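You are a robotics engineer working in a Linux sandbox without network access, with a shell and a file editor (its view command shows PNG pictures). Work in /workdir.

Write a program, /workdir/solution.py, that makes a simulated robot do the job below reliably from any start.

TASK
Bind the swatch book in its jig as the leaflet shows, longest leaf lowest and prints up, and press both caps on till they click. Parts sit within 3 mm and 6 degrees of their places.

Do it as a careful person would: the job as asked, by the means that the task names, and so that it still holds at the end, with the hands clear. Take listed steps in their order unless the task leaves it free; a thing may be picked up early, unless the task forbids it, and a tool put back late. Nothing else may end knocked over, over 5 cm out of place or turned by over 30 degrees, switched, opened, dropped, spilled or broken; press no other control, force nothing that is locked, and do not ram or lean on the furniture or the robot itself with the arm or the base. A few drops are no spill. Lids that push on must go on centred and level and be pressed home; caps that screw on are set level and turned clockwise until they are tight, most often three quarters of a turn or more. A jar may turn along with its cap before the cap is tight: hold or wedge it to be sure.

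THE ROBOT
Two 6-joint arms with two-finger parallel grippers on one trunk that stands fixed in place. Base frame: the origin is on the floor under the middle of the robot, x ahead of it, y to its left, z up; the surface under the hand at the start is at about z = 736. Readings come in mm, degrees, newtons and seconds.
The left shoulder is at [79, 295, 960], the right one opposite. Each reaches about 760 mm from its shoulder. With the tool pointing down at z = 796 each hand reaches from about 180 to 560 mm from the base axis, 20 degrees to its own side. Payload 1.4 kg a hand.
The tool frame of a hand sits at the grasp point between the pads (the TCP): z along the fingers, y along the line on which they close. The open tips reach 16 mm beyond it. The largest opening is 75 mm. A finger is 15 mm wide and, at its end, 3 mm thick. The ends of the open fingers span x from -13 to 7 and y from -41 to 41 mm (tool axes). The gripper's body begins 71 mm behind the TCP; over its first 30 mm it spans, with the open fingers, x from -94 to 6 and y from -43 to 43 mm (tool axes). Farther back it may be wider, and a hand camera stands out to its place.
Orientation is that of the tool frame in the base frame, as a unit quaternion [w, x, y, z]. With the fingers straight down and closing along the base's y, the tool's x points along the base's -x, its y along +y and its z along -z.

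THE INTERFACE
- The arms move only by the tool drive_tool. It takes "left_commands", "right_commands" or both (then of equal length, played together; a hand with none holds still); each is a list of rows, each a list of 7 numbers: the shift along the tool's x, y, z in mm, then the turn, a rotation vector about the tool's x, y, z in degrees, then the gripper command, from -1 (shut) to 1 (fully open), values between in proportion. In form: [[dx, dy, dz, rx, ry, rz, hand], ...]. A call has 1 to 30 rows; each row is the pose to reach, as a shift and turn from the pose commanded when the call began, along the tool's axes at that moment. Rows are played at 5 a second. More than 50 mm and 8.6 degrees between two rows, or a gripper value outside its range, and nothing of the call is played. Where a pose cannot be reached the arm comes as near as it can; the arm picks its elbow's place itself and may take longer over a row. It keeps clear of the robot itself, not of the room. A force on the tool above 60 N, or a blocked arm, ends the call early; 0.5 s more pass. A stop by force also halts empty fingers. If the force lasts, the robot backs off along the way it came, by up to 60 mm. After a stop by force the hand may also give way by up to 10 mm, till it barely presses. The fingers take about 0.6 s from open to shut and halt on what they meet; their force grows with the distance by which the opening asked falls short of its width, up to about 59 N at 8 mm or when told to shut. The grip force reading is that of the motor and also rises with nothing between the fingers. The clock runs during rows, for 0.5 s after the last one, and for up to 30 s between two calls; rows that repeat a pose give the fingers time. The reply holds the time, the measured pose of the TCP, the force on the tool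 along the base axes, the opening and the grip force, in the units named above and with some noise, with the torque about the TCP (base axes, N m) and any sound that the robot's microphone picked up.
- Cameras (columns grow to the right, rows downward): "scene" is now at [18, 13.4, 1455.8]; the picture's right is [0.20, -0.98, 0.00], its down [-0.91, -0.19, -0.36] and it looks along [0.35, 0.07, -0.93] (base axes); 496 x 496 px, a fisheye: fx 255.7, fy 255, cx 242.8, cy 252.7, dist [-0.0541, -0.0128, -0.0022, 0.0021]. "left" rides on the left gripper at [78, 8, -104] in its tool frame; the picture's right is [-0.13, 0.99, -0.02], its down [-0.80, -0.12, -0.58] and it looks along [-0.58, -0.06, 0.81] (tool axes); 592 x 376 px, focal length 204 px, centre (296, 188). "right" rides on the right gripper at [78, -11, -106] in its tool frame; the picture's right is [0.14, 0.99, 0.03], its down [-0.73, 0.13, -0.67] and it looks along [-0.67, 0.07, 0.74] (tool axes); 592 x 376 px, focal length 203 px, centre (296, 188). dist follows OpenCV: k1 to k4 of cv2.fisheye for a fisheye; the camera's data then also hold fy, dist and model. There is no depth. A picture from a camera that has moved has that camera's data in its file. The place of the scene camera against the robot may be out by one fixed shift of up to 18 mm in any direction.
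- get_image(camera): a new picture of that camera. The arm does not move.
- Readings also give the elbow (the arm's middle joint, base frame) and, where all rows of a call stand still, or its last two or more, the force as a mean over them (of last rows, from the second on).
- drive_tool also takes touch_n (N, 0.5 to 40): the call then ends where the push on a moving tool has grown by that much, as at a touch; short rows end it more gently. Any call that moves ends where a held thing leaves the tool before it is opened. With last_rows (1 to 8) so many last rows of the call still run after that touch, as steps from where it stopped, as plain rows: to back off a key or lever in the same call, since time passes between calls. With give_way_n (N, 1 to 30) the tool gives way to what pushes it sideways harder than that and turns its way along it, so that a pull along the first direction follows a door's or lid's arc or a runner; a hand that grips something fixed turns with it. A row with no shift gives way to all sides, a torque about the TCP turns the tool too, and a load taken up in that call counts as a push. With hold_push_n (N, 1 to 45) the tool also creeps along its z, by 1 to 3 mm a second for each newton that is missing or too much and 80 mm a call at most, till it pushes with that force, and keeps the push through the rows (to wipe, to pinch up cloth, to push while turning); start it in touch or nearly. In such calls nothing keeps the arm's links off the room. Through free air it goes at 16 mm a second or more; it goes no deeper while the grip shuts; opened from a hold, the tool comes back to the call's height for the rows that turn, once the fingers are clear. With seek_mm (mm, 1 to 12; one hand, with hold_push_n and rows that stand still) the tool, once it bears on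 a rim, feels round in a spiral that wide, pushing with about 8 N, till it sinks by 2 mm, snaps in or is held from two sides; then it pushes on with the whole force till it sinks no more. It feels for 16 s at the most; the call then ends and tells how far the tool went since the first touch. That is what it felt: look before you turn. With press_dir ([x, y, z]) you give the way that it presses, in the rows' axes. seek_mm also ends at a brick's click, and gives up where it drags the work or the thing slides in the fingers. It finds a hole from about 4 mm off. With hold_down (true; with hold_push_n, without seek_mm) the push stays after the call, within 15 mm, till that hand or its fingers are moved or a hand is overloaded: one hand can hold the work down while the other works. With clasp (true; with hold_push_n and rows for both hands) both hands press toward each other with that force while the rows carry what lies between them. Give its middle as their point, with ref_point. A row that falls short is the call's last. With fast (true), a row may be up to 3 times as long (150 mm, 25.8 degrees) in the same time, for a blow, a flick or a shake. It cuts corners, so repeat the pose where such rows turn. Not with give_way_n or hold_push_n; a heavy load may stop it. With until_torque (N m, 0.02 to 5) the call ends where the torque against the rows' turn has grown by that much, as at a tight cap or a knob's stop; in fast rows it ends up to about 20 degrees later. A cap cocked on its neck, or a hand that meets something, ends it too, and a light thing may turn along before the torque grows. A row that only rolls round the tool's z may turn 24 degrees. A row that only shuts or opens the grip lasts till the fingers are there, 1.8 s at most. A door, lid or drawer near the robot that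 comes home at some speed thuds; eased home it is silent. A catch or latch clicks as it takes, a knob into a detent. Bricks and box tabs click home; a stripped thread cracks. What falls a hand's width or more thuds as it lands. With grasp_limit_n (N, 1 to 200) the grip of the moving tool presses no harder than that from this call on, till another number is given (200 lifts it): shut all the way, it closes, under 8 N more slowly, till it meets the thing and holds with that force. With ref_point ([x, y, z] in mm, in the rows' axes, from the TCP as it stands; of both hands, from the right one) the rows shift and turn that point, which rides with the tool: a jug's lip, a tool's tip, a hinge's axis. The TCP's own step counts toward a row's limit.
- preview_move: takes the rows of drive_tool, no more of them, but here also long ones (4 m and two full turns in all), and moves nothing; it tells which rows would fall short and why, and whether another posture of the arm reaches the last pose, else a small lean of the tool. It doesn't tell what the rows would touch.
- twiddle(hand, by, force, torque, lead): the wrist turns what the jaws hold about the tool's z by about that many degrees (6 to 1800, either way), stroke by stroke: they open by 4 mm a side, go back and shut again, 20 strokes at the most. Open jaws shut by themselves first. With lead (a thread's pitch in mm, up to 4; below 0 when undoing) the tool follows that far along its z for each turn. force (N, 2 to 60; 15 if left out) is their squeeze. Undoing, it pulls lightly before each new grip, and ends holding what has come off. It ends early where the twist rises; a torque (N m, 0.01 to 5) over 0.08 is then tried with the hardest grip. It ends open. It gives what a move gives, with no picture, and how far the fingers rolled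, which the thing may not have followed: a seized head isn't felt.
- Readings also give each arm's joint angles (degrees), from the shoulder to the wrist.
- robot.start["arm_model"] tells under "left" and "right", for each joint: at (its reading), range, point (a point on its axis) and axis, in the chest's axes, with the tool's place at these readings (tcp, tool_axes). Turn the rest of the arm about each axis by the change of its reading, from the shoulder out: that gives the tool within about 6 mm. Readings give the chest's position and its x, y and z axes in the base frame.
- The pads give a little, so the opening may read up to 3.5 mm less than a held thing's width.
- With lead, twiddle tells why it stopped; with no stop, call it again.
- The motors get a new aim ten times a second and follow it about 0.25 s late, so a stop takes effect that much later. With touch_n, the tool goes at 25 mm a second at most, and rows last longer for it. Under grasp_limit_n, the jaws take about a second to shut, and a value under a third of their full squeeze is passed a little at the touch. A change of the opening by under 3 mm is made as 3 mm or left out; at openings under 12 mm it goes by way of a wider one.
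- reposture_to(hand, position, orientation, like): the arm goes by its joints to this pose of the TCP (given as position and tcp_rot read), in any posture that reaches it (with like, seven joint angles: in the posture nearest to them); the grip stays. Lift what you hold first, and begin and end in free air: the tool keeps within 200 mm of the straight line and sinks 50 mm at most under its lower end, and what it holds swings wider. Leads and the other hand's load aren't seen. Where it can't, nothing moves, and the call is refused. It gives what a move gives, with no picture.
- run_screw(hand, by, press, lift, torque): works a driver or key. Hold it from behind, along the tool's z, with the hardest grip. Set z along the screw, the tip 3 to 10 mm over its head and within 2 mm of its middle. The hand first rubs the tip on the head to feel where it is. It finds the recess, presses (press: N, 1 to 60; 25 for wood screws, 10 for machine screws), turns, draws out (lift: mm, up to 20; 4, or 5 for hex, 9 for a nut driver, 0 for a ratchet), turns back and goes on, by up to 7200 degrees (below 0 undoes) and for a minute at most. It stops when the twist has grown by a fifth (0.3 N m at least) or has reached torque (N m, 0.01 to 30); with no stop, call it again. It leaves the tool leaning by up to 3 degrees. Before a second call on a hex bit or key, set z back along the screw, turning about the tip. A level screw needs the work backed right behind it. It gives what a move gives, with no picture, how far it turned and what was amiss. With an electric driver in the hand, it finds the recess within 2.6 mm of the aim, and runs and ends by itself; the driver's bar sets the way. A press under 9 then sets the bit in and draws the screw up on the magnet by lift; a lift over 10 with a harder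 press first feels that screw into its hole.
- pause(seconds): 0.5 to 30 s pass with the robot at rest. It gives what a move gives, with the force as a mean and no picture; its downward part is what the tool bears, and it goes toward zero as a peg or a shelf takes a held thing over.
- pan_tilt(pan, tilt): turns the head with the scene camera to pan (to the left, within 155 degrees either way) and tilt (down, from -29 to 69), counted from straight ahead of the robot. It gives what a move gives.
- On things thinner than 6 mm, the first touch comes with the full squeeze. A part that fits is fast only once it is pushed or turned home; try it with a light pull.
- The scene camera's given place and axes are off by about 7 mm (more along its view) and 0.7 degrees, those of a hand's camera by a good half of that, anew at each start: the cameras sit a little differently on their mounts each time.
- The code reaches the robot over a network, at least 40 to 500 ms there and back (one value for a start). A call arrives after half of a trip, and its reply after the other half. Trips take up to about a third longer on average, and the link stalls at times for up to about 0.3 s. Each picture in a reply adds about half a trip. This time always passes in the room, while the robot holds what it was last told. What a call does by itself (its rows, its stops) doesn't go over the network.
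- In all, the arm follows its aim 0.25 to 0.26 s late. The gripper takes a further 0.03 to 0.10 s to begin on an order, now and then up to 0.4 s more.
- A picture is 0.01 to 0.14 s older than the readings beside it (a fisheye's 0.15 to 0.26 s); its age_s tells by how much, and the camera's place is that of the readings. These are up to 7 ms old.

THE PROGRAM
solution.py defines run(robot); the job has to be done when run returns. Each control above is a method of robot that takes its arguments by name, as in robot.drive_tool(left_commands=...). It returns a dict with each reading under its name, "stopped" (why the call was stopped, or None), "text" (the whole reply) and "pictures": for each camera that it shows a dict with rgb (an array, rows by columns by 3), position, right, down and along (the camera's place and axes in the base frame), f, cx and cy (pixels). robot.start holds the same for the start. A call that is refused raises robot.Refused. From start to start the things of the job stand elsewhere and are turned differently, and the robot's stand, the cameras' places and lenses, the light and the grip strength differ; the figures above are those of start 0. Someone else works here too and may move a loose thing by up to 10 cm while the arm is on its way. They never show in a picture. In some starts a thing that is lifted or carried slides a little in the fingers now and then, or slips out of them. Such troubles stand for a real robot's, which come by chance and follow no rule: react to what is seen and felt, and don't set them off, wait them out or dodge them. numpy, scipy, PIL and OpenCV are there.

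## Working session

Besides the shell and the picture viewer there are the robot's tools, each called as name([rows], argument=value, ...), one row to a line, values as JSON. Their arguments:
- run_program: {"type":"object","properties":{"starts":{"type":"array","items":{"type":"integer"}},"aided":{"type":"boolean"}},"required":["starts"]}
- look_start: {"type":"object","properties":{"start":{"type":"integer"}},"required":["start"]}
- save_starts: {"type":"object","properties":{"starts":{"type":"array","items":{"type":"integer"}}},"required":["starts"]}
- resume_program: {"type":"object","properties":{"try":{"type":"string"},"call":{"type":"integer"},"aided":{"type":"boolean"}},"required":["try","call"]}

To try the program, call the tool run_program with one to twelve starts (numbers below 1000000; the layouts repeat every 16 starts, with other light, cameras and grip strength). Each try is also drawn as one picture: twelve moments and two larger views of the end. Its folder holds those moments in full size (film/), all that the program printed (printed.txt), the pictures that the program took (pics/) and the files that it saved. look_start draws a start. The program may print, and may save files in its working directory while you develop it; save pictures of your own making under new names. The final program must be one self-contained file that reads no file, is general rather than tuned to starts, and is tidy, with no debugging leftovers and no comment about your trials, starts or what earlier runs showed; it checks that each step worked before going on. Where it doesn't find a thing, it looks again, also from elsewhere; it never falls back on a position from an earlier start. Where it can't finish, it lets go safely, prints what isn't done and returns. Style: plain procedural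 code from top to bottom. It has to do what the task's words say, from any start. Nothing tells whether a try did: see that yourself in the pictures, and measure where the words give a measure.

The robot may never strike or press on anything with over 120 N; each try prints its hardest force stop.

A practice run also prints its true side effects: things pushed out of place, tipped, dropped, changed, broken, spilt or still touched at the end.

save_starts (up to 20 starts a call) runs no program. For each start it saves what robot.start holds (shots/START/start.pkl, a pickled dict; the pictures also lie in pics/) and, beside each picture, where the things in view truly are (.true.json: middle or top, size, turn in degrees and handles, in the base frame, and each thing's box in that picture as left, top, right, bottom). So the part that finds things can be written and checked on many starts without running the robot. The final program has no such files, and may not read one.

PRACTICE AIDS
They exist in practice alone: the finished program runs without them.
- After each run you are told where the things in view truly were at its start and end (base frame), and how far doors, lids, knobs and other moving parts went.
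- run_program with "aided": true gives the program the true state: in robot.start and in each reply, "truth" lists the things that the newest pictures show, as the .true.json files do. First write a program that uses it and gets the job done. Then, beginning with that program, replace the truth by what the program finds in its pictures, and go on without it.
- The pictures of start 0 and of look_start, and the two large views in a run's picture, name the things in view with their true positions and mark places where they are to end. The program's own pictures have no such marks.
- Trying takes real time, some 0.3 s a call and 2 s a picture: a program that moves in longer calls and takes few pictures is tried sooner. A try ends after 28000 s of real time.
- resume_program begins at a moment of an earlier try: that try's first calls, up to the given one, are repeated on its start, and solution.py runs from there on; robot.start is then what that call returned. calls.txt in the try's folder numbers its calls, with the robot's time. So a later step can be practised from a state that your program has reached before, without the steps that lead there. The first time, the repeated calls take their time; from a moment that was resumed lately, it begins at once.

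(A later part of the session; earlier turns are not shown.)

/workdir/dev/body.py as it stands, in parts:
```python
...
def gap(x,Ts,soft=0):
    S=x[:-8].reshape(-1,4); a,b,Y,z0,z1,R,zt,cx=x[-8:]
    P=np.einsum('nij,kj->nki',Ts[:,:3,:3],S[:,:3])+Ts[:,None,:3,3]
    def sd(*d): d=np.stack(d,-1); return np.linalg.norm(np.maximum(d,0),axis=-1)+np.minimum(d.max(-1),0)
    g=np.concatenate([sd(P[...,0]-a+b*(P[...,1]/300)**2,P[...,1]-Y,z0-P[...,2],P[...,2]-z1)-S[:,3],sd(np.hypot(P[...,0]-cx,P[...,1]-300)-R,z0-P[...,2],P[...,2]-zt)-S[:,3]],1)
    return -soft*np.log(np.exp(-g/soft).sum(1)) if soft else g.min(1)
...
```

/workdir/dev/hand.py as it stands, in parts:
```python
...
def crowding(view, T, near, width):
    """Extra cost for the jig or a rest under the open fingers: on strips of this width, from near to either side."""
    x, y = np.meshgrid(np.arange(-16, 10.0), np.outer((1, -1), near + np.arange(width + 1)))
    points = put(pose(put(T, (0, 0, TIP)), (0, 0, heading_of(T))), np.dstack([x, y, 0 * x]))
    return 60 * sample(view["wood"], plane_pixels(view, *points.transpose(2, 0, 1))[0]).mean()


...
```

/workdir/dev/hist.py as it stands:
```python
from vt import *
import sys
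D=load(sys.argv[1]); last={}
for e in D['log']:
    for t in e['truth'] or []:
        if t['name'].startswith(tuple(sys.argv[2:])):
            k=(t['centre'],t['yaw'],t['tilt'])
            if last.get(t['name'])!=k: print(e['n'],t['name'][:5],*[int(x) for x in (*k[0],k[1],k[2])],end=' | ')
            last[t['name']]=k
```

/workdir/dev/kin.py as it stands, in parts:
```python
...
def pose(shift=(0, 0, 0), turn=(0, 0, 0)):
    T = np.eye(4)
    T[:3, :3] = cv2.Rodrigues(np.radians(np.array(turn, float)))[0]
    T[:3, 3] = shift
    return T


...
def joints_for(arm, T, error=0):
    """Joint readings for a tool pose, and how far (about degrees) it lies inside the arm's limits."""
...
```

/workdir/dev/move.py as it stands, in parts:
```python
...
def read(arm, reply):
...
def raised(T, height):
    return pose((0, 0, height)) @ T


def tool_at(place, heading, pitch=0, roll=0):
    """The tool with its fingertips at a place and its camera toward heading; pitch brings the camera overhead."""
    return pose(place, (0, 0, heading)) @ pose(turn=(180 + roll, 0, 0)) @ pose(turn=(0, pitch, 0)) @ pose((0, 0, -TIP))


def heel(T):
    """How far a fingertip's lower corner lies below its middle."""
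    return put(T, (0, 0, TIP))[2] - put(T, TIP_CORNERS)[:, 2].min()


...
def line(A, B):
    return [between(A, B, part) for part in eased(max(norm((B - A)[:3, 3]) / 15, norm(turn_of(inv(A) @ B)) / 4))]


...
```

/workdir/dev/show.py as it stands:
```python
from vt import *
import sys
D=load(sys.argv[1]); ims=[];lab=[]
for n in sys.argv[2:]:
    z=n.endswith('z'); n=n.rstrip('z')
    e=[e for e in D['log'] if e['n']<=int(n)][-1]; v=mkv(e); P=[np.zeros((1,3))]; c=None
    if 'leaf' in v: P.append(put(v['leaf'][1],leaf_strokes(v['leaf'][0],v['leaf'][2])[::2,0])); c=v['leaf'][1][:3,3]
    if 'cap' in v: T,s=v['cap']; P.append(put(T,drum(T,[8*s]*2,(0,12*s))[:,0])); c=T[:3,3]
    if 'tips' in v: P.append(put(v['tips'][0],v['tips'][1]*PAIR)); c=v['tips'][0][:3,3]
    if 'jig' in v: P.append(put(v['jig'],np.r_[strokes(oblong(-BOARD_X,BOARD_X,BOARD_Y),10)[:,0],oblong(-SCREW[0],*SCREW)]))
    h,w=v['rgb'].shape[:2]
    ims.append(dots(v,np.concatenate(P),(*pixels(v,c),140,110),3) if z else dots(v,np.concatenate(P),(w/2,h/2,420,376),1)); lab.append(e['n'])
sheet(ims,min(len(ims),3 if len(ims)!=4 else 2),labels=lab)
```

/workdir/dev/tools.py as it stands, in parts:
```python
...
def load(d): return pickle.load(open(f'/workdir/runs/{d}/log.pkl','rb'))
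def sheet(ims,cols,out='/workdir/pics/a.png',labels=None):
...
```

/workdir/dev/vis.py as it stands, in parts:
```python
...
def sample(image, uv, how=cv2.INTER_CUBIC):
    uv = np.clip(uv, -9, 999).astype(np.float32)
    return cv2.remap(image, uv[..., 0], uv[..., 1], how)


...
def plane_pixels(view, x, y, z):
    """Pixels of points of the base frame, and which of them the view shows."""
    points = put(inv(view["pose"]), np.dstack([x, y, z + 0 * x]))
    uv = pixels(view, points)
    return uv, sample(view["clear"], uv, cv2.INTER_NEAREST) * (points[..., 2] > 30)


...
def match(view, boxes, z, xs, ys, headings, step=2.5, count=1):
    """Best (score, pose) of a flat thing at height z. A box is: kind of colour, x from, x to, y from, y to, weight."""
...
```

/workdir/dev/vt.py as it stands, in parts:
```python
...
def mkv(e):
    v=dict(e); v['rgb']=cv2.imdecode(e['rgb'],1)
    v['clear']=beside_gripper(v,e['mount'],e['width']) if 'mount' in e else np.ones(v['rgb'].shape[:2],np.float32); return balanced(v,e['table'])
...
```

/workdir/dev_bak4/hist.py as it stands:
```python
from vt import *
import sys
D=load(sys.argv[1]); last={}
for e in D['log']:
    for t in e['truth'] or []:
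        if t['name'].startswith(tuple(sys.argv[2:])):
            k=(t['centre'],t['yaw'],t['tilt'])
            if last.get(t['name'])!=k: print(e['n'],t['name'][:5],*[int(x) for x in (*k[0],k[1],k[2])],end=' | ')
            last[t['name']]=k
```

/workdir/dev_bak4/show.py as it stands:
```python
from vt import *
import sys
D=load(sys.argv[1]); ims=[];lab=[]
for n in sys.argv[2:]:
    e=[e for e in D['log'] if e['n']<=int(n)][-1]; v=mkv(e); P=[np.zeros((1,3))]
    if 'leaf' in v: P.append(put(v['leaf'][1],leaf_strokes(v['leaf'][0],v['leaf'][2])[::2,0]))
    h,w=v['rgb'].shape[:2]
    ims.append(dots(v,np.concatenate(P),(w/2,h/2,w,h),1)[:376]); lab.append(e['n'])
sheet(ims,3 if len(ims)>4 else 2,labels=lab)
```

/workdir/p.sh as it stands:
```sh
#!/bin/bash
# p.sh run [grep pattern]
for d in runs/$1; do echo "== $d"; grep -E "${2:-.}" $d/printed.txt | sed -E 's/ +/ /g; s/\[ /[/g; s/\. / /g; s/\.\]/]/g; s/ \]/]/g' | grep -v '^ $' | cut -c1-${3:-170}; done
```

```bash
cd /workdir; (cd dev; python3 -W ignore score.py '037*'); ./p.sh '037_start1631' | head -50; ./p.sh '037_start1603'; ./p.sh 037_start1601 | tail -42
```

```text
037_start1601 L1 FAIL  #389 setbacks [('315', 'the held thing left th'), ('325', 'out of reach'), ('333', 'out of reach'), ('341', 'out of reach'), ('349', 'out of reach'), ('357', 'out of reach')]  dips 4 picks 15/7 
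     0.6,-0.2,0 0.0,0.4,0 0.4,-0.1,0 0.8,0.4,0 -368.2,-136.4,-178 caps [] moved {'long ': 6, 'back ': 0, 'short': 1}
037_start1603 L3 FAIL  #6 setbacks []  dips 0 picks 0/0 
037_start1611 L11 BOUND  #706 setbacks [('528', 'not where it was expec'), ('537', 'not where it was expec'), ('608', 'not where it was expec')]  dips 13 picks 14/11 
     -0.6,0.1,0 0.1,-0.2,0 -0.1,-0.7,1 0.4,1.0,0 0.1,0.5,0 caps [7.0, 7.0] moved {'short': 5, 'long ': 10, 'back ': 1}
037_start1612 L12 BOUND  #548 setbacks []  dips 8 picks 19/13 
     0.4,1.1,0 0.0,-0.7,0 0.4,0.6,0 -0.1,-0.2,0 0.3,1.0,0 caps [6.0, 6.0] moved {'short': 0, 'long ': 1, 'back ': 1}
037_start1618 L2 BOUND  #1805 setbacks [('652', 'the fingers did not ge'), ('882', 'the fingers did not ge')]  dips 7 picks 20/12 
     1.5,-0.4,0 1.0,0.5,0 1.3,-0.7,0 1.8,0.1,0 1.2,0.0,0 caps [6.0, 6.0] moved {'long ': 75, 'short': 1, 'back ': 0}
037_start1631 L15 FAIL  #69 setbacks []  dips 0 picks 0/0 
     261.9,15.8,23 -294.9,95.8,166 259.5,-66.4,23 170.8,99.1,23 -377.9,5.3,-15 caps [-31.0, -31.0] moved {'short': 0, 'back ': 0, 'long ': 0}
== runs/037_start1631
#9 jig view right 0.696
#11 jig view right 0.9
#13 jig view right 0.672
#15 jig view right 0.974
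#15 mount 1 [0.49 1.5 -7.91]
#20 jig view left 0.644
#22 jig view left 0.826
#24 jig view left 0.835
#27 jig view left 0.767
#27 mount 1 [5.81 4.23 -0.49]
#27 calib [-0.33 -0.12 0.82 -1.4 -0.56 1.57 -0.6 1.24 -0.14 1.26 0.8 0.96 -10.36 -3.9 0.29 0.04] 1.04
#33 jig view right 0.758
#33 cover [95.4 12.4 4 0 0 2] 1.07 0.891
#35 jig view right 0.483
#37 jig view right 0.56
#37 tips [91.9 10.82] 0.101 False
#39 jig view right 0.548
#43 jig view right 0.904
#43 cover [93.5 -5.7 4 0 0 2.3] 1.08 0.892
#45 jig view right 0.986
#45 tips [95.98 -13.63] 0.00786 True
#47 jig view right 0.958
#47 tips [92.42 -4.77] 0.00784 True
#49 jig view right 0.943
#49 tips [92.89 -6.35] 0.0206 True
#53 jig view right 0.789
#53 cover [95.1 12.5 4 0 0 2.1] 1.07 0.891
#55 jig view right 0.578
#55 tips [91.5 13.56] 0.0271 False
#57 jig view right 0.603
#57 tips [88.41 10.45] 0.0966 False
#59 jig view right 0.451
#63 jig view right 0.881
#63 cover [93.5 -5.5 4 0 0 2.3] 1.08 0.889
#65 jig view right 0.957
#65 tips [94.53 -5.08] 0.00739 True
#67 jig view right 0.958
#67 tips [92.81 -6.95] 0.0182 True
#69 jig view right 0.986
#69 tips [93.75 -5.51] 0.00356 True
Stopped: the posts were not found Not in place: floral leaf, striped leaf, spotted leaf, zigzag leaf, title cover, a cap, a cap.
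== runs/037_start1603
#6 REPLY ["right hand out of reach, approached as far as the arm can: row 17 (row 17: the arm would meet the robot's body; short by 5.0 mm and 1.0 degrees)"]
Stopped: the arm fell short Not in place: floral leaf, striped leaf, spotted leaf, zigzag leaf, title cover, a cap, a cap.
#313 high 1.66 [-0.3 0 -1.6 1.4 -0.1 -0.3] 1.3 0.5
#314 width 49.9 51.5
#315 REPLY ['stopped in row 6 (right hand): the held thing left the tool; the commanded pose is now the measured one']
#315 SETBACK stopped in row 6 (right hand): the held thing left the tool; the commanded pose is now the measured one
title cover: stopped in row 6 (right hand): the held thing left the tool; the commanded pose is now the measured one
#321 found title cover 1 [637.9 -222 782.5 -0.6 -0.9 -82]
#325 spots 259
#325 SETBACK out of reach
title cover: out of reach
#329 found title cover 0.959 [638.1 -225.2 780.4 -0.1 -0.3 -82.4]
#333 spots 260
#333 SETBACK out of reach
title cover: out of reach
#337 found title cover 1 [636.2 -223.8 782.6 -0.5 -0.5 -82.3]
#341 spots 260
#341 SETBACK out of reach
title cover: out of reach
#345 found title cover 0.938 [636.9 -224.2 778.2 3.7 3.8 -82.3]
#349 spots 259
#349 SETBACK out of reach
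title cover: out of reach
#353 found title cover 1 [636.7 -223.8 782.6 -0.5 -0.6 -82.4]
#357 spots 259
#357 SETBACK out of reach
title cover: out of reach
#361 found title cover 1 [636 -223.6 782.9 -0.6 -0.6 -82.2]
#365 spots 256
#365 SETBACK out of reach
title cover: out of reach
#369 found title cover 1 [636.4 -223.7 782.1 -0.5 -0.5 -82.3]
#373 spots 259
#373 SETBACK out of reach
title cover: out of reach
#377 found title cover 1 [636.2 -223.8 782.4 -0.4 -0.6 -82.3]
#381 spots 260
#381 SETBACK out of reach
title cover: out of reach
#385 found title cover 1 [636 -223.8 782.8 -0.3 -0.4 -82.2]
#389 spots 259
#389 SETBACK out of reach
title cover: out of reach
Stopped: the title cover could not be bound Not in place: title cover, a cap, a cap.
```

```bash
cd /workdir; cut -c1-200 runs/037_start1603/calls.txt; ./p.sh 037_start1618 | sed -n '/CHECKPOINT zig/,/CHECKPOINT title/p' | head -50; cd dev; python3 -W ignore hist.py 037_start1618 long zig; python3 -W ignore show.py 037_start1631 33 35 37 39 55 57
```

```text
1 1.2 s pan_tilt
2 7.6 s drive_tool
3 13.6 s drive_tool
4 13.9 s get_image
5 21.3 s drive_tool
6 25.5 s drive_tool
7 32.3 s drive_tool
8 39.2 s drive_tool
9 42.8 s drive_tool
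10 43.8 s reposture_to
11 44.0 s get_image
#479 CHECKPOINT zigzag leaf
#482 scene zigzag leaf [(0.89, array([222., 367])), (0.77, array([202., 485])), (0.61, array([217., 340])), (0.53, array([282., 396])), (0.49, array([145., 375]))]
#490 found zigzag leaf 1 [169 492.2 747.3 -0.8 -3.6 111.5]
#619 spots 225
#637 take left [-27.3 -0 13.2 -0 -170 -0] 1 [166.4 493.3 745.8 -2.1 -6 111.3]
#641 hover [-7.1 -7.5 -11.3 1.8 -2.1 0.4] taps 1 elbow 143
#643 high 8.9 [-5.5 -7.3 -8.8 5.2 1.7 -7.5] 0.5 2.5
#649 hover [-11.2 -5.1 -11.4 2.7 -3.5 -1.6] taps 3 elbow 143
#650 hover [-9 -8.3 -12.2 3.9 -2.7 0.2] taps 0 elbow 142
#652 high 8.15 [-4.6 -5.4 -8.1 7.8 1.3 -8] 0.5 4
#652 SETBACK the fingers did not get into place
zigzag leaf: the fingers did not get into place
#676 found zigzag leaf 1 [204.9 477.9 747.2 -1.7 -2.4 93.2]
#820 spots 212
#858 take left [-28.6 -0 12.6 -0 -175 -0] 1 [199.3 482.8 745.8 -2.4 -4.9 93.3]
#863 hover [-8.4 -6.7 -11.7 1.8 -2.3 -1] taps 2 elbow 143
#869 hover [-10.8 -7.7 -11.4 2.1 -2.7 0.1] taps 5 elbow 143
#870 hover [-9.9 -8.3 -11.5 2.4 -2.5 0.1] taps 0 elbow 143
#872 high 9.55 [-6.9 -6.8 -9.2 5.8 0.5 -7.6] 0.5 2.5
#879 hover [-12.8 -4.9 -14.5 5.3 -3.9 -2.6] taps 4 elbow 141
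#880 hover [-12.4 -6.2 -15.2 8 -3 0.9] taps 0 elbow 141
#882 high 11.1 [-4.8 -13.1 -11.4 11.3 1.3 0.8] 0.5 4
#882 SETBACK the fingers did not get into place
zigzag leaf: the fingers did not get into place
#889 found zigzag leaf 1 [224.3 468.9 745.5 0.5 0.4 82.9]
#1065 spots 210
#1110 take left [-18.6 -0 12.6 -0 -175 -0] 1 [218 475.4 743.1 1.4 -0.8 82.8]
#1121 hover [-5.6 -6.4 -16.7 2.2 -1.2 0.3] taps 7 elbow 136
#1130 hover [-5.4 -6.8 -16.7 2.5 -1.3 0.3] taps 7 elbow 136
#1139 hover [-5.7 -7.2 -16.6 2.5 -1.4 0.3] taps 7 elbow 136
#1143 hover [-9.3 -4.6 -11.5 1.5 -2.4 -0.2] taps 1 elbow 136
#1145 high -0.0241 [0.7 0.6 0.1 -0 0.2 -0.4] 0.5 2.5
#1146 width 54 54.9
#1148 held [0.6 -0.2 0.4 -0.3 -0.5 -0.8]
#1161 found zigzag leaf 0.983 [325.1 -46.9 736 -0.1 1.4 50.9]
#1378 spots 189
#1388 take right [-38.6 -0 12.6 -0 -175 -0] 1 [325.3 -45.1 740.6 -0.4 0.5 51.2]
#1393 hover [-6.1 -1.8 -13.4 0.1 -2.1 -0.4] taps 2 elbow 99
#1394 hover [-7.6 -1.2 -13 -0.5 -2.6 -0.4] taps 0 elbow 99
#1396 high 0.496 [-0.3 -0.1 -0.5 -0.3 -0.3 -0.4] 0.5 2.5
#1397 width 53.6 54.9
#1399 held [-0.2 -0 -0.4 0.1 0.2 -0.3]
#1412 found zigzag leaf 1 [264.9 144.8 742.9 -0.8 0.7 95.6]
#1418 take left [-41.4 0 12.6 179.8 0 7.9] 1 [265.7 143.2 741.9 -0.8 0.6 95.7]
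#1425 hover [-7.7 3 -11.8 -1.2 -1.9 0.2] taps 4 elbow 119
#1427 hover [-7.6 5.9 -11.8 -2 -1.9 -0.3] taps 1 elbow 119
#1429 high 0.862 [-1.2 0.5 -0.9 -0.6 0.1 -0.2] 0.5 2.5
#1430 width 53.6 54.9
#1432 held [0.6 0.1 -0.1 -0 0.1 0.1]
#1434 tips [96.93 -0.2] 0.732 False
4 zigza 202 438 750 -75 25 | 4 long  346 455 746 -108 0 | 57 zigza 198 439 748 -70 21 | 57 long  348 455 746 -109 0 | 81 zigza 198 439 741 -69 6 | 81 long  350 455 746 -109 0 | 640 zigza 199 439 741 -69 6 | 640 long  351 455 746 -109 0 | 643 zigza 206 433 741 -76 5 | 643 long  362 445 746 -110 0 | 646 zigza 208 432 741 -79 5 | 646 long  366 443 746 -110 0 | 650 zigza 208 431 741 -79 5 | 652 zigza 215 426 741 -86 5 | 652 long  376 433 746 -110 0 | 676 zigza 215 426 741 -87 5 | 676 long  377 432 746 -110 0 | 861 zigza 216 425 741 -88 5 | 861 long  380 432 746 -110 0 | 872 zigza 223 421 741 -95 5 | 872 long  390 424 746 -110 0 | 875 zigza 225 419 739 -97 0 | 875 long  394 421 746 -110 0 | 882 long  404 412 746 -110 0 | 889 zigza 225 418 739 -97 0 | 1113 long  406 411 746 -110 0 | 1122 long  406 410 746 -110 0 | 1131 long  407 411 746 -110 0 | 1148 zigza 227 420 768 -97 1 | 1161 zigza 301 -81 739 -129 0 | 1399 zigza 300 -82 768 -129 0 | 1412 zigza 271 108 739 -84 0 | 1432 zigza 270 107 768 -84 0 | 1434 zigza 364 157 796 -84 1 | 1437 zigza 367 177 783 -83 3 | 1439 zigza 364 178 770 -83 3 | 1441 zigza 364 179 763 -83 1 | 1445 zigza 364 179 762 -83 0 | 
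```

View /workdir/pics/a.png

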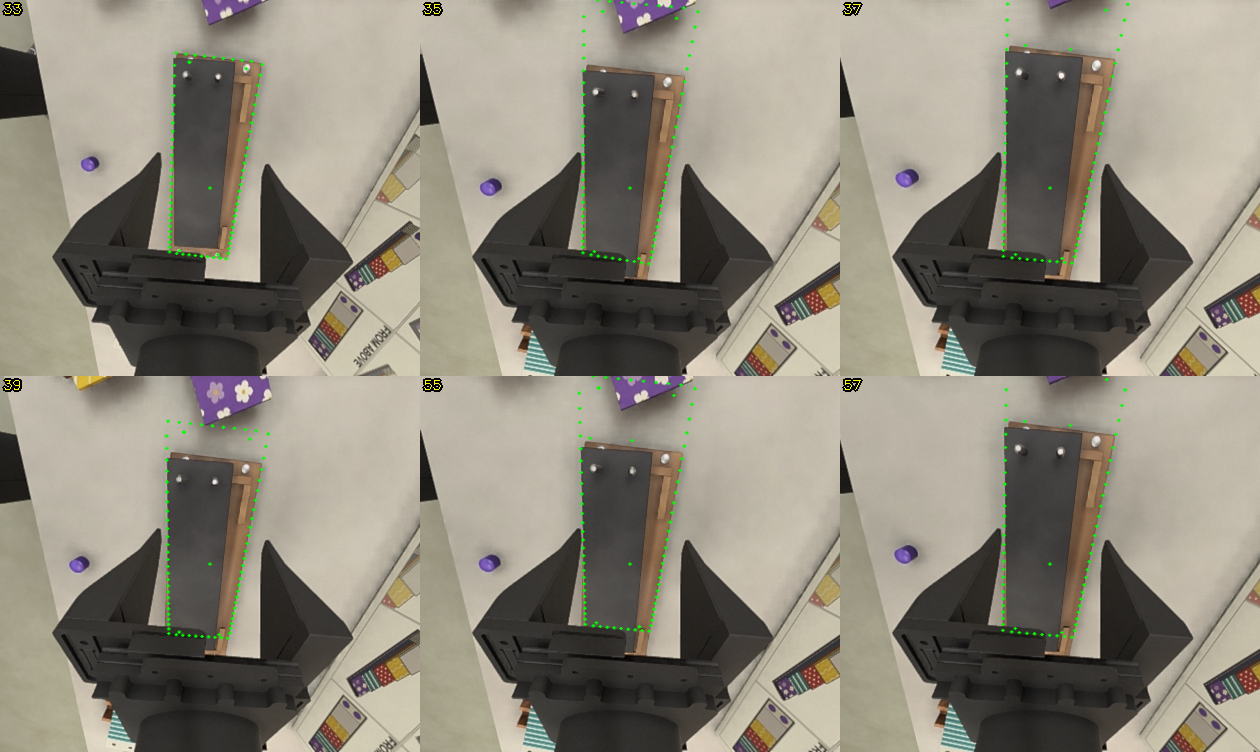

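```bash
cd /workdir/dev; cat > t_x.py <<'E'
from kin import *
import glob,re
for f in sorted(glob.glob('../runs/0[23]*/printed.txt')):
    L=open(f).read().split('\n')
    for i,l in enumerate(L):
        m=re.match(r'#(\d+) take (\w+) \[([^\]]*)\] \S+ \[([^\]]*)\]',l)
        if m:
            g=np.array(m[3].split(),float); T=pose(g[:3],g[3:]); roll=np.degrees(np.arcsin(T[2,1])); pitch=np.degrees(np.arcsin(T[2,0]))
            nxt=[x for x in L[i+1:i+90] if re.search('SETBACK| held |found| take| high| width| bound',x)]
            k=[j for j,x in enumerate(nxt) if re.search('found| take| bound',x)]; nxt=nxt[:k[0]] if k else nxt
            sb=[x.split('SETBACK')[1][-70:-35] if 'left the' in x else x.split('SETBACK')[1][:30] for x in nxt if 'SETBACK' in x]
            if abs(roll)>1 or sb: print(f[8:-12],m[1],'roll %.0f pitch %.0f'%(roll,pitch),np.array(m[4].split(),float)[[0,1,2]].round(),[x.split()[2] for x in nxt if ' high' in x],'held'*any(' held [' in x for x in nxt),sb)
E
python3 t_x.py; cd ..; ./p.sh 037_start1601 | sed -n '/CHECKPOINT title/,/SETBACK/p'
```

```text
021_start1 204 roll 0 pitch 10 [534. 437. 777.] ['2.54', '1.95', '1.85']  [' the fingers did not get into ']
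021_start1 353 roll -12 pitch -5 [ 623. -226.  780.] ['-2.96', '7.7']  [' the fingers did not get into ']
021_start1 392 roll -12 pitch -5 [ 622. -225.  780.] ['-2.63', '1.37'] held []
021_start4 173 roll 4 pitch 0 [595. 294. 774.] ['0.854'] held []
022_start13 180 roll -8 pitch 15 [608. 420. 776.] ['2.86', '2.49', '3.16'] held []
023_start0 39 roll 0 pitch 10 [319. 434. 757.] ['5.53', '5.58', '5.28']  [' the fingers did not get into ']
023_start11 212 roll 0 pitch 0 [548. 350. 780.] ['-8.47', '2.04', '-3.52', '-1.66', '2.25', '-2.84', '6.43']  [' the fingers did not get into ']
023_start11 453 roll 0 pitch 0 [488. 102. 780.] ['1.83'] held [' it did not go over the posts']
023_start11 700 roll 0 pitch 0 [489. 101. 803.] ['2.19']  [' not where it was expected']
023_start12 183 roll 8 pitch -10 [586. 472. 770.] ['2.26', '0.0395'] held []
023_start12 232 roll 0 pitch 5 [391. 100. 746.] ['1.49'] held ['e held thing left the tool; the com']
023_start12 331 roll 0 pitch 5 [416. 391. 750.] ['-0.123'] held ['e held thing left the tool; the com']
023_start15 286 roll 0 pitch 25 [429. 173. 763.] ['-2.73', '8.6', '-1.5', '3.81', '1.96', '6.81', '0.701'] held [' the jig is not where it was e']
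023_start15 366 roll 0 pitch 25 [429. 177. 764.] ['0.933'] held [' the jig is not where it was e']
023_start15 406 roll -0 pitch 20 [430. 174. 764.] ['2.01', '0.0782'] held [' the jig is not where it was e']
023_start15 453 roll 0 pitch 25 [431. 174. 763.] ['-1.31'] held [' the jig is not where it was e']
023_start15 491 roll -0 pitch 20 [433. 176. 766.] ['4.28', '3.43', '3.76'] held [' the jig is not where it was e']
023_start15 547 roll -0 pitch 30 [434. 175. 763.] ['2.37', '-1.5', '3.32', '0.592'] held [' the jig is not where it was e']
023_start15 600 roll -0 pitch 30 [434. 177. 763.] ['1.49'] held [' the jig is not where it was e']
023_start15 641 roll -0 pitch 30 [439. 178. 763.] ['6.52', '2.86'] held [' the jig is not where it was e']
023_start2 164 roll 0 pitch 10 [350. 559. 753.] ['-0.232'] held ['e held thing left the tool; the com']
023_start2 234 roll 0 pitch 5 [177. 494. 758.] ['62.7', '117.5']  [' not where it was expected']
027_start12 176 roll 8 pitch -15 [590. 471. 771.] ['-0.622'] held []
029_start1615 88 roll 0 pitch 5 [451. -71. 742.] ['1.43'] held [' not where it was expected']
029_start1615 308 roll 0 pitch 5 [ 409. -146.  738.] ['2.73', '3.1', '2.87']  [' the fingers did not get into ']
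029_start1615 337 roll 0 pitch 5 [ 409. -146.  738.] ['2.67', '2.8', '2.99']  [' the fingers did not get into ']
029_start1615 369 roll -0 pitch 15 [ 409. -146.  737.] ['5.53', '5.89', '6.77']  [' the fingers did not get into ']
029_start1615 395 roll 0 pitch 5 [ 409. -146.  738.] ['2.87', '2.78', '3.13']  [' the fingers did not get into ']
029_start1615 426 roll 0 pitch 10 [ 409. -146.  737.] ['3.88', '4.43', '4.94']  [' the fingers did not get into ']
029_start1615 461 roll 0 pitch 5 [ 409. -146.  739.] ['2.59', '3.24', '2.71']  [' the fingers did not get into ']
029_start1615 490 roll -0 pitch 15 [ 409. -146.  737.] ['5.09', '5.02', '5.92']  [' the fingers did not get into ']
032_start1615 341 roll 0 pitch 5 [ 367. -185.  737.] ['2.94', '3.42']  [' the fingers did not get into ']
032_start1615 361 roll 0 pitch 5 [ 367. -183.  737.] ['3.17', '3.46']  [' the fingers did not get into ']
032_start1615 384 roll -0 pitch 15 [ 366. -182.  736.] ['5.22', '6.15']  [' the fingers did not get into ']
032_start1615 411 roll 0 pitch 5 [ 367. -183.  737.] ['3.07', '3']  [' the fingers did not get into ']
032_start1615 435 roll 0 pitch 10 [ 366. -183.  737.] ['4.69', '10.1']  [' the fingers did not get into ']
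032_start1615 461 roll 0 pitch 5 [ 367. -182.  738.] ['2.8', '3.11'] held [' not where it was expected']
036_start1602 171 roll 0 pitch 10 [163. 493. 749.] ['8.68', '7.7']  [' the fingers did not get into ']
036_start1602 382 roll 0 pitch 5 [190. 483. 749.] ['9.48', '10.8']  [' the fingers did not get into ']
037_start1601 297 roll -12 pitch -5 [ 626. -223.  786.] ['1.66']  ['e held thing left the tool; the com']
037_start1612 185 roll 8 pitch -10 [584. 470. 779.] ['-0.65'] held []
037_start1618 637 roll 0 pitch 10 [166. 493. 746.] ['8.9', '8.15']  [' the fingers did not get into ']
037_start1618 858 roll 0 pitch 5 [199. 483. 746.] ['9.55', '11.1']  [' the fingers did not get into ']
#281 CHECKPOINT title cover
#284 scene title cover [(0.67, array([636., -227])), (0.45, array([665., -158])), (0.42, array([544., 0])), (0.41, array([543., 25])), (0.39, array([214., 447]))]
#288 found title cover 1 [625.5 -226 782.5 -0.5 -0.5 -82.7]
#292 spots 260
#297 take right [-22 -3.3 5.5 -167.8 -0.8 7.3] 1 [625.7 -222.6 785.8 -0.2 -0.8 -82.3]
#307 hover [-1.5 -1 -14.6 1 -0.3 -0.3] taps 7 elbow 40
#310 hover [-2.2 -7.3 -14.5 2.4 -0.4 -0.5] taps 2 elbow 40
#311 hover [-1.7 -7.8 -14.4 2.8 -0.2 -0.4] taps 0 elbow 40
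#313 high 1.66 [-0.3 0 -1.6 1.4 -0.1 -0.3] 1.3 0.5
#314 width 49.9 51.5
#315 REPLY ['stopped in row 6 (right hand): the held thing left the tool; the commanded pose is now the measured one']
#315 SETBACK stopped in row 6 (right hand): the held thing left the tool; the commanded pose is now the measured one
```

```bash
cd /workdir/dev; cat lay.py body.py; cat > t_x.py <<'E'
from vt import *
from body import gap
exec(open('hand.py').read()); exec(open('leaves.py').read())
D=load('037_start1618'); job=D['job']; arm=job['arms'][0]; B=np.load('body.npy')
v=mkv([e for e in D['log'] if e['n']==490][0]); P=[169,492.2,747.3,-0.8,-3.6,111.5]; place=pose(P[:3],P[3:])
print(arm['error'],arm['base'])
for t in 0,180:
  for b in 20,30,40,50,60,70:
    for p in -30,-20,-10,0,10,20,30:
        g=tool_at((-b,0,-4),t,p); T=place@g; q,room=joints_for(arm,T,arm['error'])
        if room>-6: print(t,b,p,'crowd %.0f room %.1f %.1f'%(crowding(v,T,30.3,18),room,joints_for(arm,raised(T,25),arm['error'])[1]),q.round(),'heel %.1f'%(.6*heel(g)**2),np.round(gap(B,np.array([raised(T,h) for h in (-8,20,48)]),2.5)))
E
python3 -W ignore t_x.py
```

```text
"layouts from the saved truth"
from off import *
import json,copy
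SZ=[1.078,.949,1.011,.949,1.022,.994,.991,.934,.963,1.004,1.0,1.057,1.004,.987,1.06,1.071]
def things(n):
    out={}
    for f in glob.glob(f'/workdir/shots/{n}/pics/*.true.json'):
        d=json.load(open(f))
        for t in (d if isinstance(d,list) else d['things']): out[t['name'].replace(' swatch','') if t['name']!='post cap' else ('cap',*t['centre'][:2])]=t
    for r in glob.glob(f'/workdir/runs/00[78]_start{n}/log.pkl')[:1]:
        for k,t in pickle.load(open(r,'rb'))['truth'].items():
            k=t['name'].replace(' swatch','') if t['name']!='post cap' else ('cap',*t['centre'][:2]); out.setdefault(k,t)
    return out
try: TH=pickle.load(open('/workdir/dev/layouts.pkl','rb'))
except OSError: TH=[things(n) for n in range(16)]; pickle.dump(TH,open('/workdir/dev/layouts.pkl','wb'))
def mkjob(n,cam=None):
    class R: start=pickle.load(open(f'/workdir/shots/{n if cam is None else cam}/start.pkl','rb'))
    c=TH[n]['back cover']; s=SZ[n]; table=TH[n]['long leaf rest']['foot_top_z'][0]
    job=dict(robot=R,arms=[new_arm(R,h,[]) for h in HANDS],table=table,size=s,tried=[],leaves=0,bare=[0,1],widths=[])
    job['book']=pose((POST_X*s,0,0)) if n!=15 else pose((112,14,0),(0,0,2.4)); set_size(job,s)
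    job['jig']=pose((*c['centre'][:2],table+6+job['book'][2,3]),(0,0,c['yaw']%180))@pose((POST_X*s,0,0))@inv(job['book']); return job
from vt import *
from scipy.optimize import minimize
D,L=pickle.load(open(glob.glob('/workdir/runs/035*/body.pkl')[0],'rb'))
Q=np.array([d[0] for d in D]); Ts=np.array([forward(L,q) for q in Q]); ncp=np.array(['no clear' in d[1] for d in D]); ok=np.array(['every row' in d[1] for d in D])
def gap(x,Ts,soft=0):
    S=x[:-8].reshape(-1,4); a,b,Y,z0,z1,R,zt,cx=x[-8:]
    P=np.einsum('nij,kj->nki',Ts[:,:3,:3],S[:,:3])+Ts[:,None,:3,3]
    def sd(*d): d=np.stack(d,-1); return np.linalg.norm(np.maximum(d,0),axis=-1)+np.minimum(d.max(-1),0)
    g=np.concatenate([sd(P[...,0]-a+b*(P[...,1]/300)**2,P[...,1]-Y,z0-P[...,2],P[...,2]-z1)-S[:,3],sd(np.hypot(P[...,0]-cx,P[...,1]-300)-R,z0-P[...,2],P[...,2]-zt)-S[:,3]],1)
    return -soft*np.log(np.exp(-g/soft).sum(1)) if soft else g.min(1)
if __name__=='__main__':
    m=ncp|ok; y=np.where(ok,1,-1)[m]; rng=np.random.default_rng(0); best=None
    x0=np.array([85,8,-110,30, -44,0,-150,50, -80,0,-90,45, 0,0,-90,45, -44,45,-90,25, -44,-45,-90,25, 0,0,-10,30, 150,20,370,870,895,60,1000,60.])
    for t in range(4):
        x=x0+rng.normal(0,12,len(x0))
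        for w in 12,5,2.5:
            f=lambda x:np.logaddexp(0,-y*gap(x,Ts[m],w)/w).sum()+(((x-x0)/40)**2).sum()
            r=minimize(f,x,method='L-BFGS-B',options=dict(maxiter=60)); x=r.x
        print(round(r.fun),(gap(x,Ts[m],2.5)*y<0).sum())
        if best is None or r.fun<best[0]: best=r.fun,x
    x=best[1]; np.save('body.npy',x); print(x[:-8].reshape(-1,4).round(),x[-8:].round()); g=gap(x,Ts,2.5); print('other posture',np.percentile(g[~m],[0,10,25,50,75]),np.sort((g[m]*y))[:10])
[ 1.51  0.58 -1.43  2.81  0.52 -0.24] [ 60.  300.  960.1]
0 20 -10 crowd 30 room -5.1 -5.1 [ 52.  10. 154.  16.   8. 123.] heel 0.9 [-41. -38. -15.]
0 30 -10 crowd 23 room -2.6 -2.5 [ 50.   9. 156.  16.   9. 120.] heel 0.9 [-38. -36. -16.]
0 40 -10 crowd 11 room -3.8 -1.9 [ 47.   8. 157.  15.   9. 118.] heel 0.9 [-35. -33. -22.]
0 50 -10 crowd 2 room -4.9 -3.0 [ 44.   7. 158.  14.   9. 115.] heel 0.9 [-32. -30. -27.]
0 60 -20 crowd 0 room -4.4 -4.4 [ 51.  11. 154.  21.  17. 122.] heel 3.4 [-35. -30. -27.]
0 60 -10 crowd 0 room -6.0 -4.0 [ 41.   6. 159.  13.   9. 112.] heel 0.9 [-28. -27. -25.]
0 60 30 crowd 0 room -5.2 -5.2 [  2.  26. 158.   2. -31.  70.] heel 15.0 [  2.  -7. -16.]
0 70 -20 crowd 0 room -2.1 -1.6 [ 48.  10. 155.  20.  17. 120.] heel 3.4 [-31. -27. -25.]
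0 70 30 crowd 0 room -3.9 -3.9 [ -1.  27. 157.   4. -30.  66.] heel 15.0 [  5.  -4. -13.]
180 20 -10 crowd 30 room -1.5 0.2 [ 58.  10. 155.   5.  -8. -52.] heel 0.9 [ -7. -10.  -9.]
180 20 0 crowd 30 room 5.2 6.7 [ 64.  15. 148.  12.   1. -45.] heel 0.0 [4. 2. 3.]
180 20 10 crowd 30 room 12.9 14.0 [ 69.  22. 140.  20.   7. -40.] heel 1.8 [16. 14. 15.]
180 20 20 crowd 30 room 21.3 21.9 [ 73.  31. 132.  29.  13. -34.] heel 7.0 [26. 26. 25.]
180 20 30 crowd 30 room 30.2 30.2 [ 76.  40. 123.  39.  17. -29.] heel 15.0 [38. 36. 30.]
180 30 -10 crowd 29 room -2.9 -1.0 [ 56.   9. 156.   5.  -8. -54.] heel 0.9 [-15. -19. -18.]
180 30 0 crowd 28 room 3.6 5.1 [ 62.  14. 149.  11.   1. -47.] heel 0.0 [-4. -7. -6.]
180 30 10 crowd 28 room 11.0 12.1 [ 68.  21. 142.  19.   8. -41.] heel 1.8 [7. 5. 5.]
180 30 20 crowd 28 room 19.1 19.7 [ 72.  30. 134.  28.  13. -36.] heel 7.0 [19. 17. 15.]
180 30 30 crowd 28 room 27.9 27.9 [ 75.  38. 125.  37.  18. -30.] heel 15.0 [31. 27. 21.]
180 40 -10 crowd 20 room -4.1 -2.2 [ 53.   8. 157.   5.  -8. -56.] heel 0.9 [-20. -28. -26.]
180 40 0 crowd 20 room 2.0 3.5 [ 61.  13. 151.  11.   0. -49.] heel 0.0 [-13. -16. -15.]
180 40 10 crowd 19 room 9.1 10.2 [ 66.  20. 144.  18.   8. -43.] heel 1.8 [-1. -4. -4.]
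180 40 20 crowd 19 room 17.0 17.6 [ 71.  29. 136.  27.  14. -37.] heel 7.0 [11.  7.  6.]
180 40 30 crowd 18 room 25.6 25.6 [ 74.  37. 127.  36.  18. -31.] heel 15.0 [23. 18. 12.]
180 50 -10 crowd 9 room -5.2 -3.3 [ 51.   7. 158.   5.  -9. -59.] heel 0.9 [-22. -37. -29.]
180 50 0 crowd 8 room 0.5 2.1 [ 58.  12. 153.  10.   0. -51.] heel 0.0 [-19. -25. -24.]
180 50 10 crowd 8 room 7.3 8.4 [ 64.  19. 146.  17.   8. -45.] heel 1.8 [ -9. -14. -13.]
180 50 20 crowd 8 room 15.0 15.6 [ 69.  28. 138.  25.  14. -39.] heel 7.0 [ 3. -2. -3.]
180 50 30 crowd 7 room 23.3 23.3 [ 72.  37. 130.  34.  19. -33.] heel 15.0 [15.  9.  4.]
180 60 0 crowd 1 room -1.0 0.7 [ 56.  11. 154.  10.   0. -54.] heel 0.0 [-22. -35. -29.]
180 60 10 crowd 1 room 5.5 6.7 [ 63.  18. 147.  16.   8. -47.] heel 1.8 [-16. -23. -22.]
180 60 20 crowd 1 room 13.0 13.6 [ 68.  27. 140.  24.  14. -40.] heel 7.0 [ -5. -11. -12.]
180 60 30 crowd 1 room 21.1 21.1 [ 71.  36. 132.  32.  19. -34.] heel 15.0 [ 7. -1. -4.]
180 70 0 crowd 0 room -2.3 -0.6 [ 54.  10. 155.   9.   0. -56.] heel 0.0 [-22. -37. -29.]
180 70 10 crowd 0 room 3.8 5.0 [ 61.  17. 149.  15.   8. -49.] heel 1.8 [-20. -32. -30.]
180 70 20 crowd 0 room 11.0 11.7 [ 66.  26. 142.  22.  15. -42.] heel 7.0 [-12. -21. -21.]
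180 70 30 crowd 0 room 19.0 19.0 [ 70.  35. 134.  31.  20. -35.] heel 15.0 [  0. -10. -11.]
```

```bash
cd /workdir/dev; cat > t_x.py <<'E'
from vt import *
D=load('037_start1618'); ims=[]
for n in 42,490:
    e=[e for e in D['log'] if e['n']<=n][-1]; v=mkv(e); print(e['n'],e['hand'])
    x,y=np.meshgrid(np.arange(400,60,-.7),np.arange(660,300,-.7),indexing='ij'); uv,seen=plane_pixels(v,x,y,v['table'])
    im=sample(v['rgb'],uv)
    for k in range(100,401,50): cv2.line(im,(0,int((400-k)/.7)),(600,int((400-k)/.7)),(0,255,0)); cv2.putText(im,str(k),(0,int((400-k)/.7)),0,.4,(0,255,0))
    for k in range(300,660,50): cv2.line(im,(int((660-k)/.7),0),(int((660-k)/.7),600),(0,255,0)); cv2.putText(im,str(k),(int((660-k)/.7),20),0,.4,(0,255,0))
    ims.append(im)
sheet(ims,2)
E
python3 -W ignore t_x.py; grep -E 'found|take' ../runs/037_start1618/printed.txt | head -12
```

```text
38 left
490 left
#38 found floral leaf 0.959 [253.5 567.8 773.1   0.9  -0.7 106.9]
#44 take left [-42.7   0.   10.9 179.3   0.   15.7] 0.976 [253.3 567.8 771.6   1.4  -0.7 106.9]
#110 found striped leaf 0.965 [ 350.8 -272.   761.7   -2.7   -1.4 -104.1]
#123 take right [-32.7   0.   10.8 179.3   0.   15.7] 0.97 [ 351.2 -270.3  761.6   -1.5   -0.6 -104.1]
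#150 found striped leaf 0.976 [229.5  -0.8 738.3   1.1  -0.4 110.9]
#392 take left [-45.4   0.   14.2 177.3   0.   31.3] 0.968 [228.8  -4.2 745.6  -0.1   0.5 110.6]
#432 found spotted leaf 0.888 [350.6 563.  749.2  -1.1   0.9 108.7]
#435 take left [-21.4   0.   12.6 179.8   0.    7.9] 0.874 [350.8 563.  750.5  -0.9   4.3 108.8]
#490 found zigzag leaf 1 [169.  492.2 747.3  -0.8  -3.6 111.5]
#637 take left [ -27.3   -0.    13.2   -0.  -170.    -0. ] 1 [166.4 493.3 745.8  -2.1  -6.  111.3]
#676 found zigzag leaf 1 [204.9 477.9 747.2  -1.7  -2.4  93.2]
#858 take left [ -28.6   -0.    12.6   -0.  -175.    -0. ] 1 [199.3 482.8 745.8  -2.4  -4.9  93.3]
```

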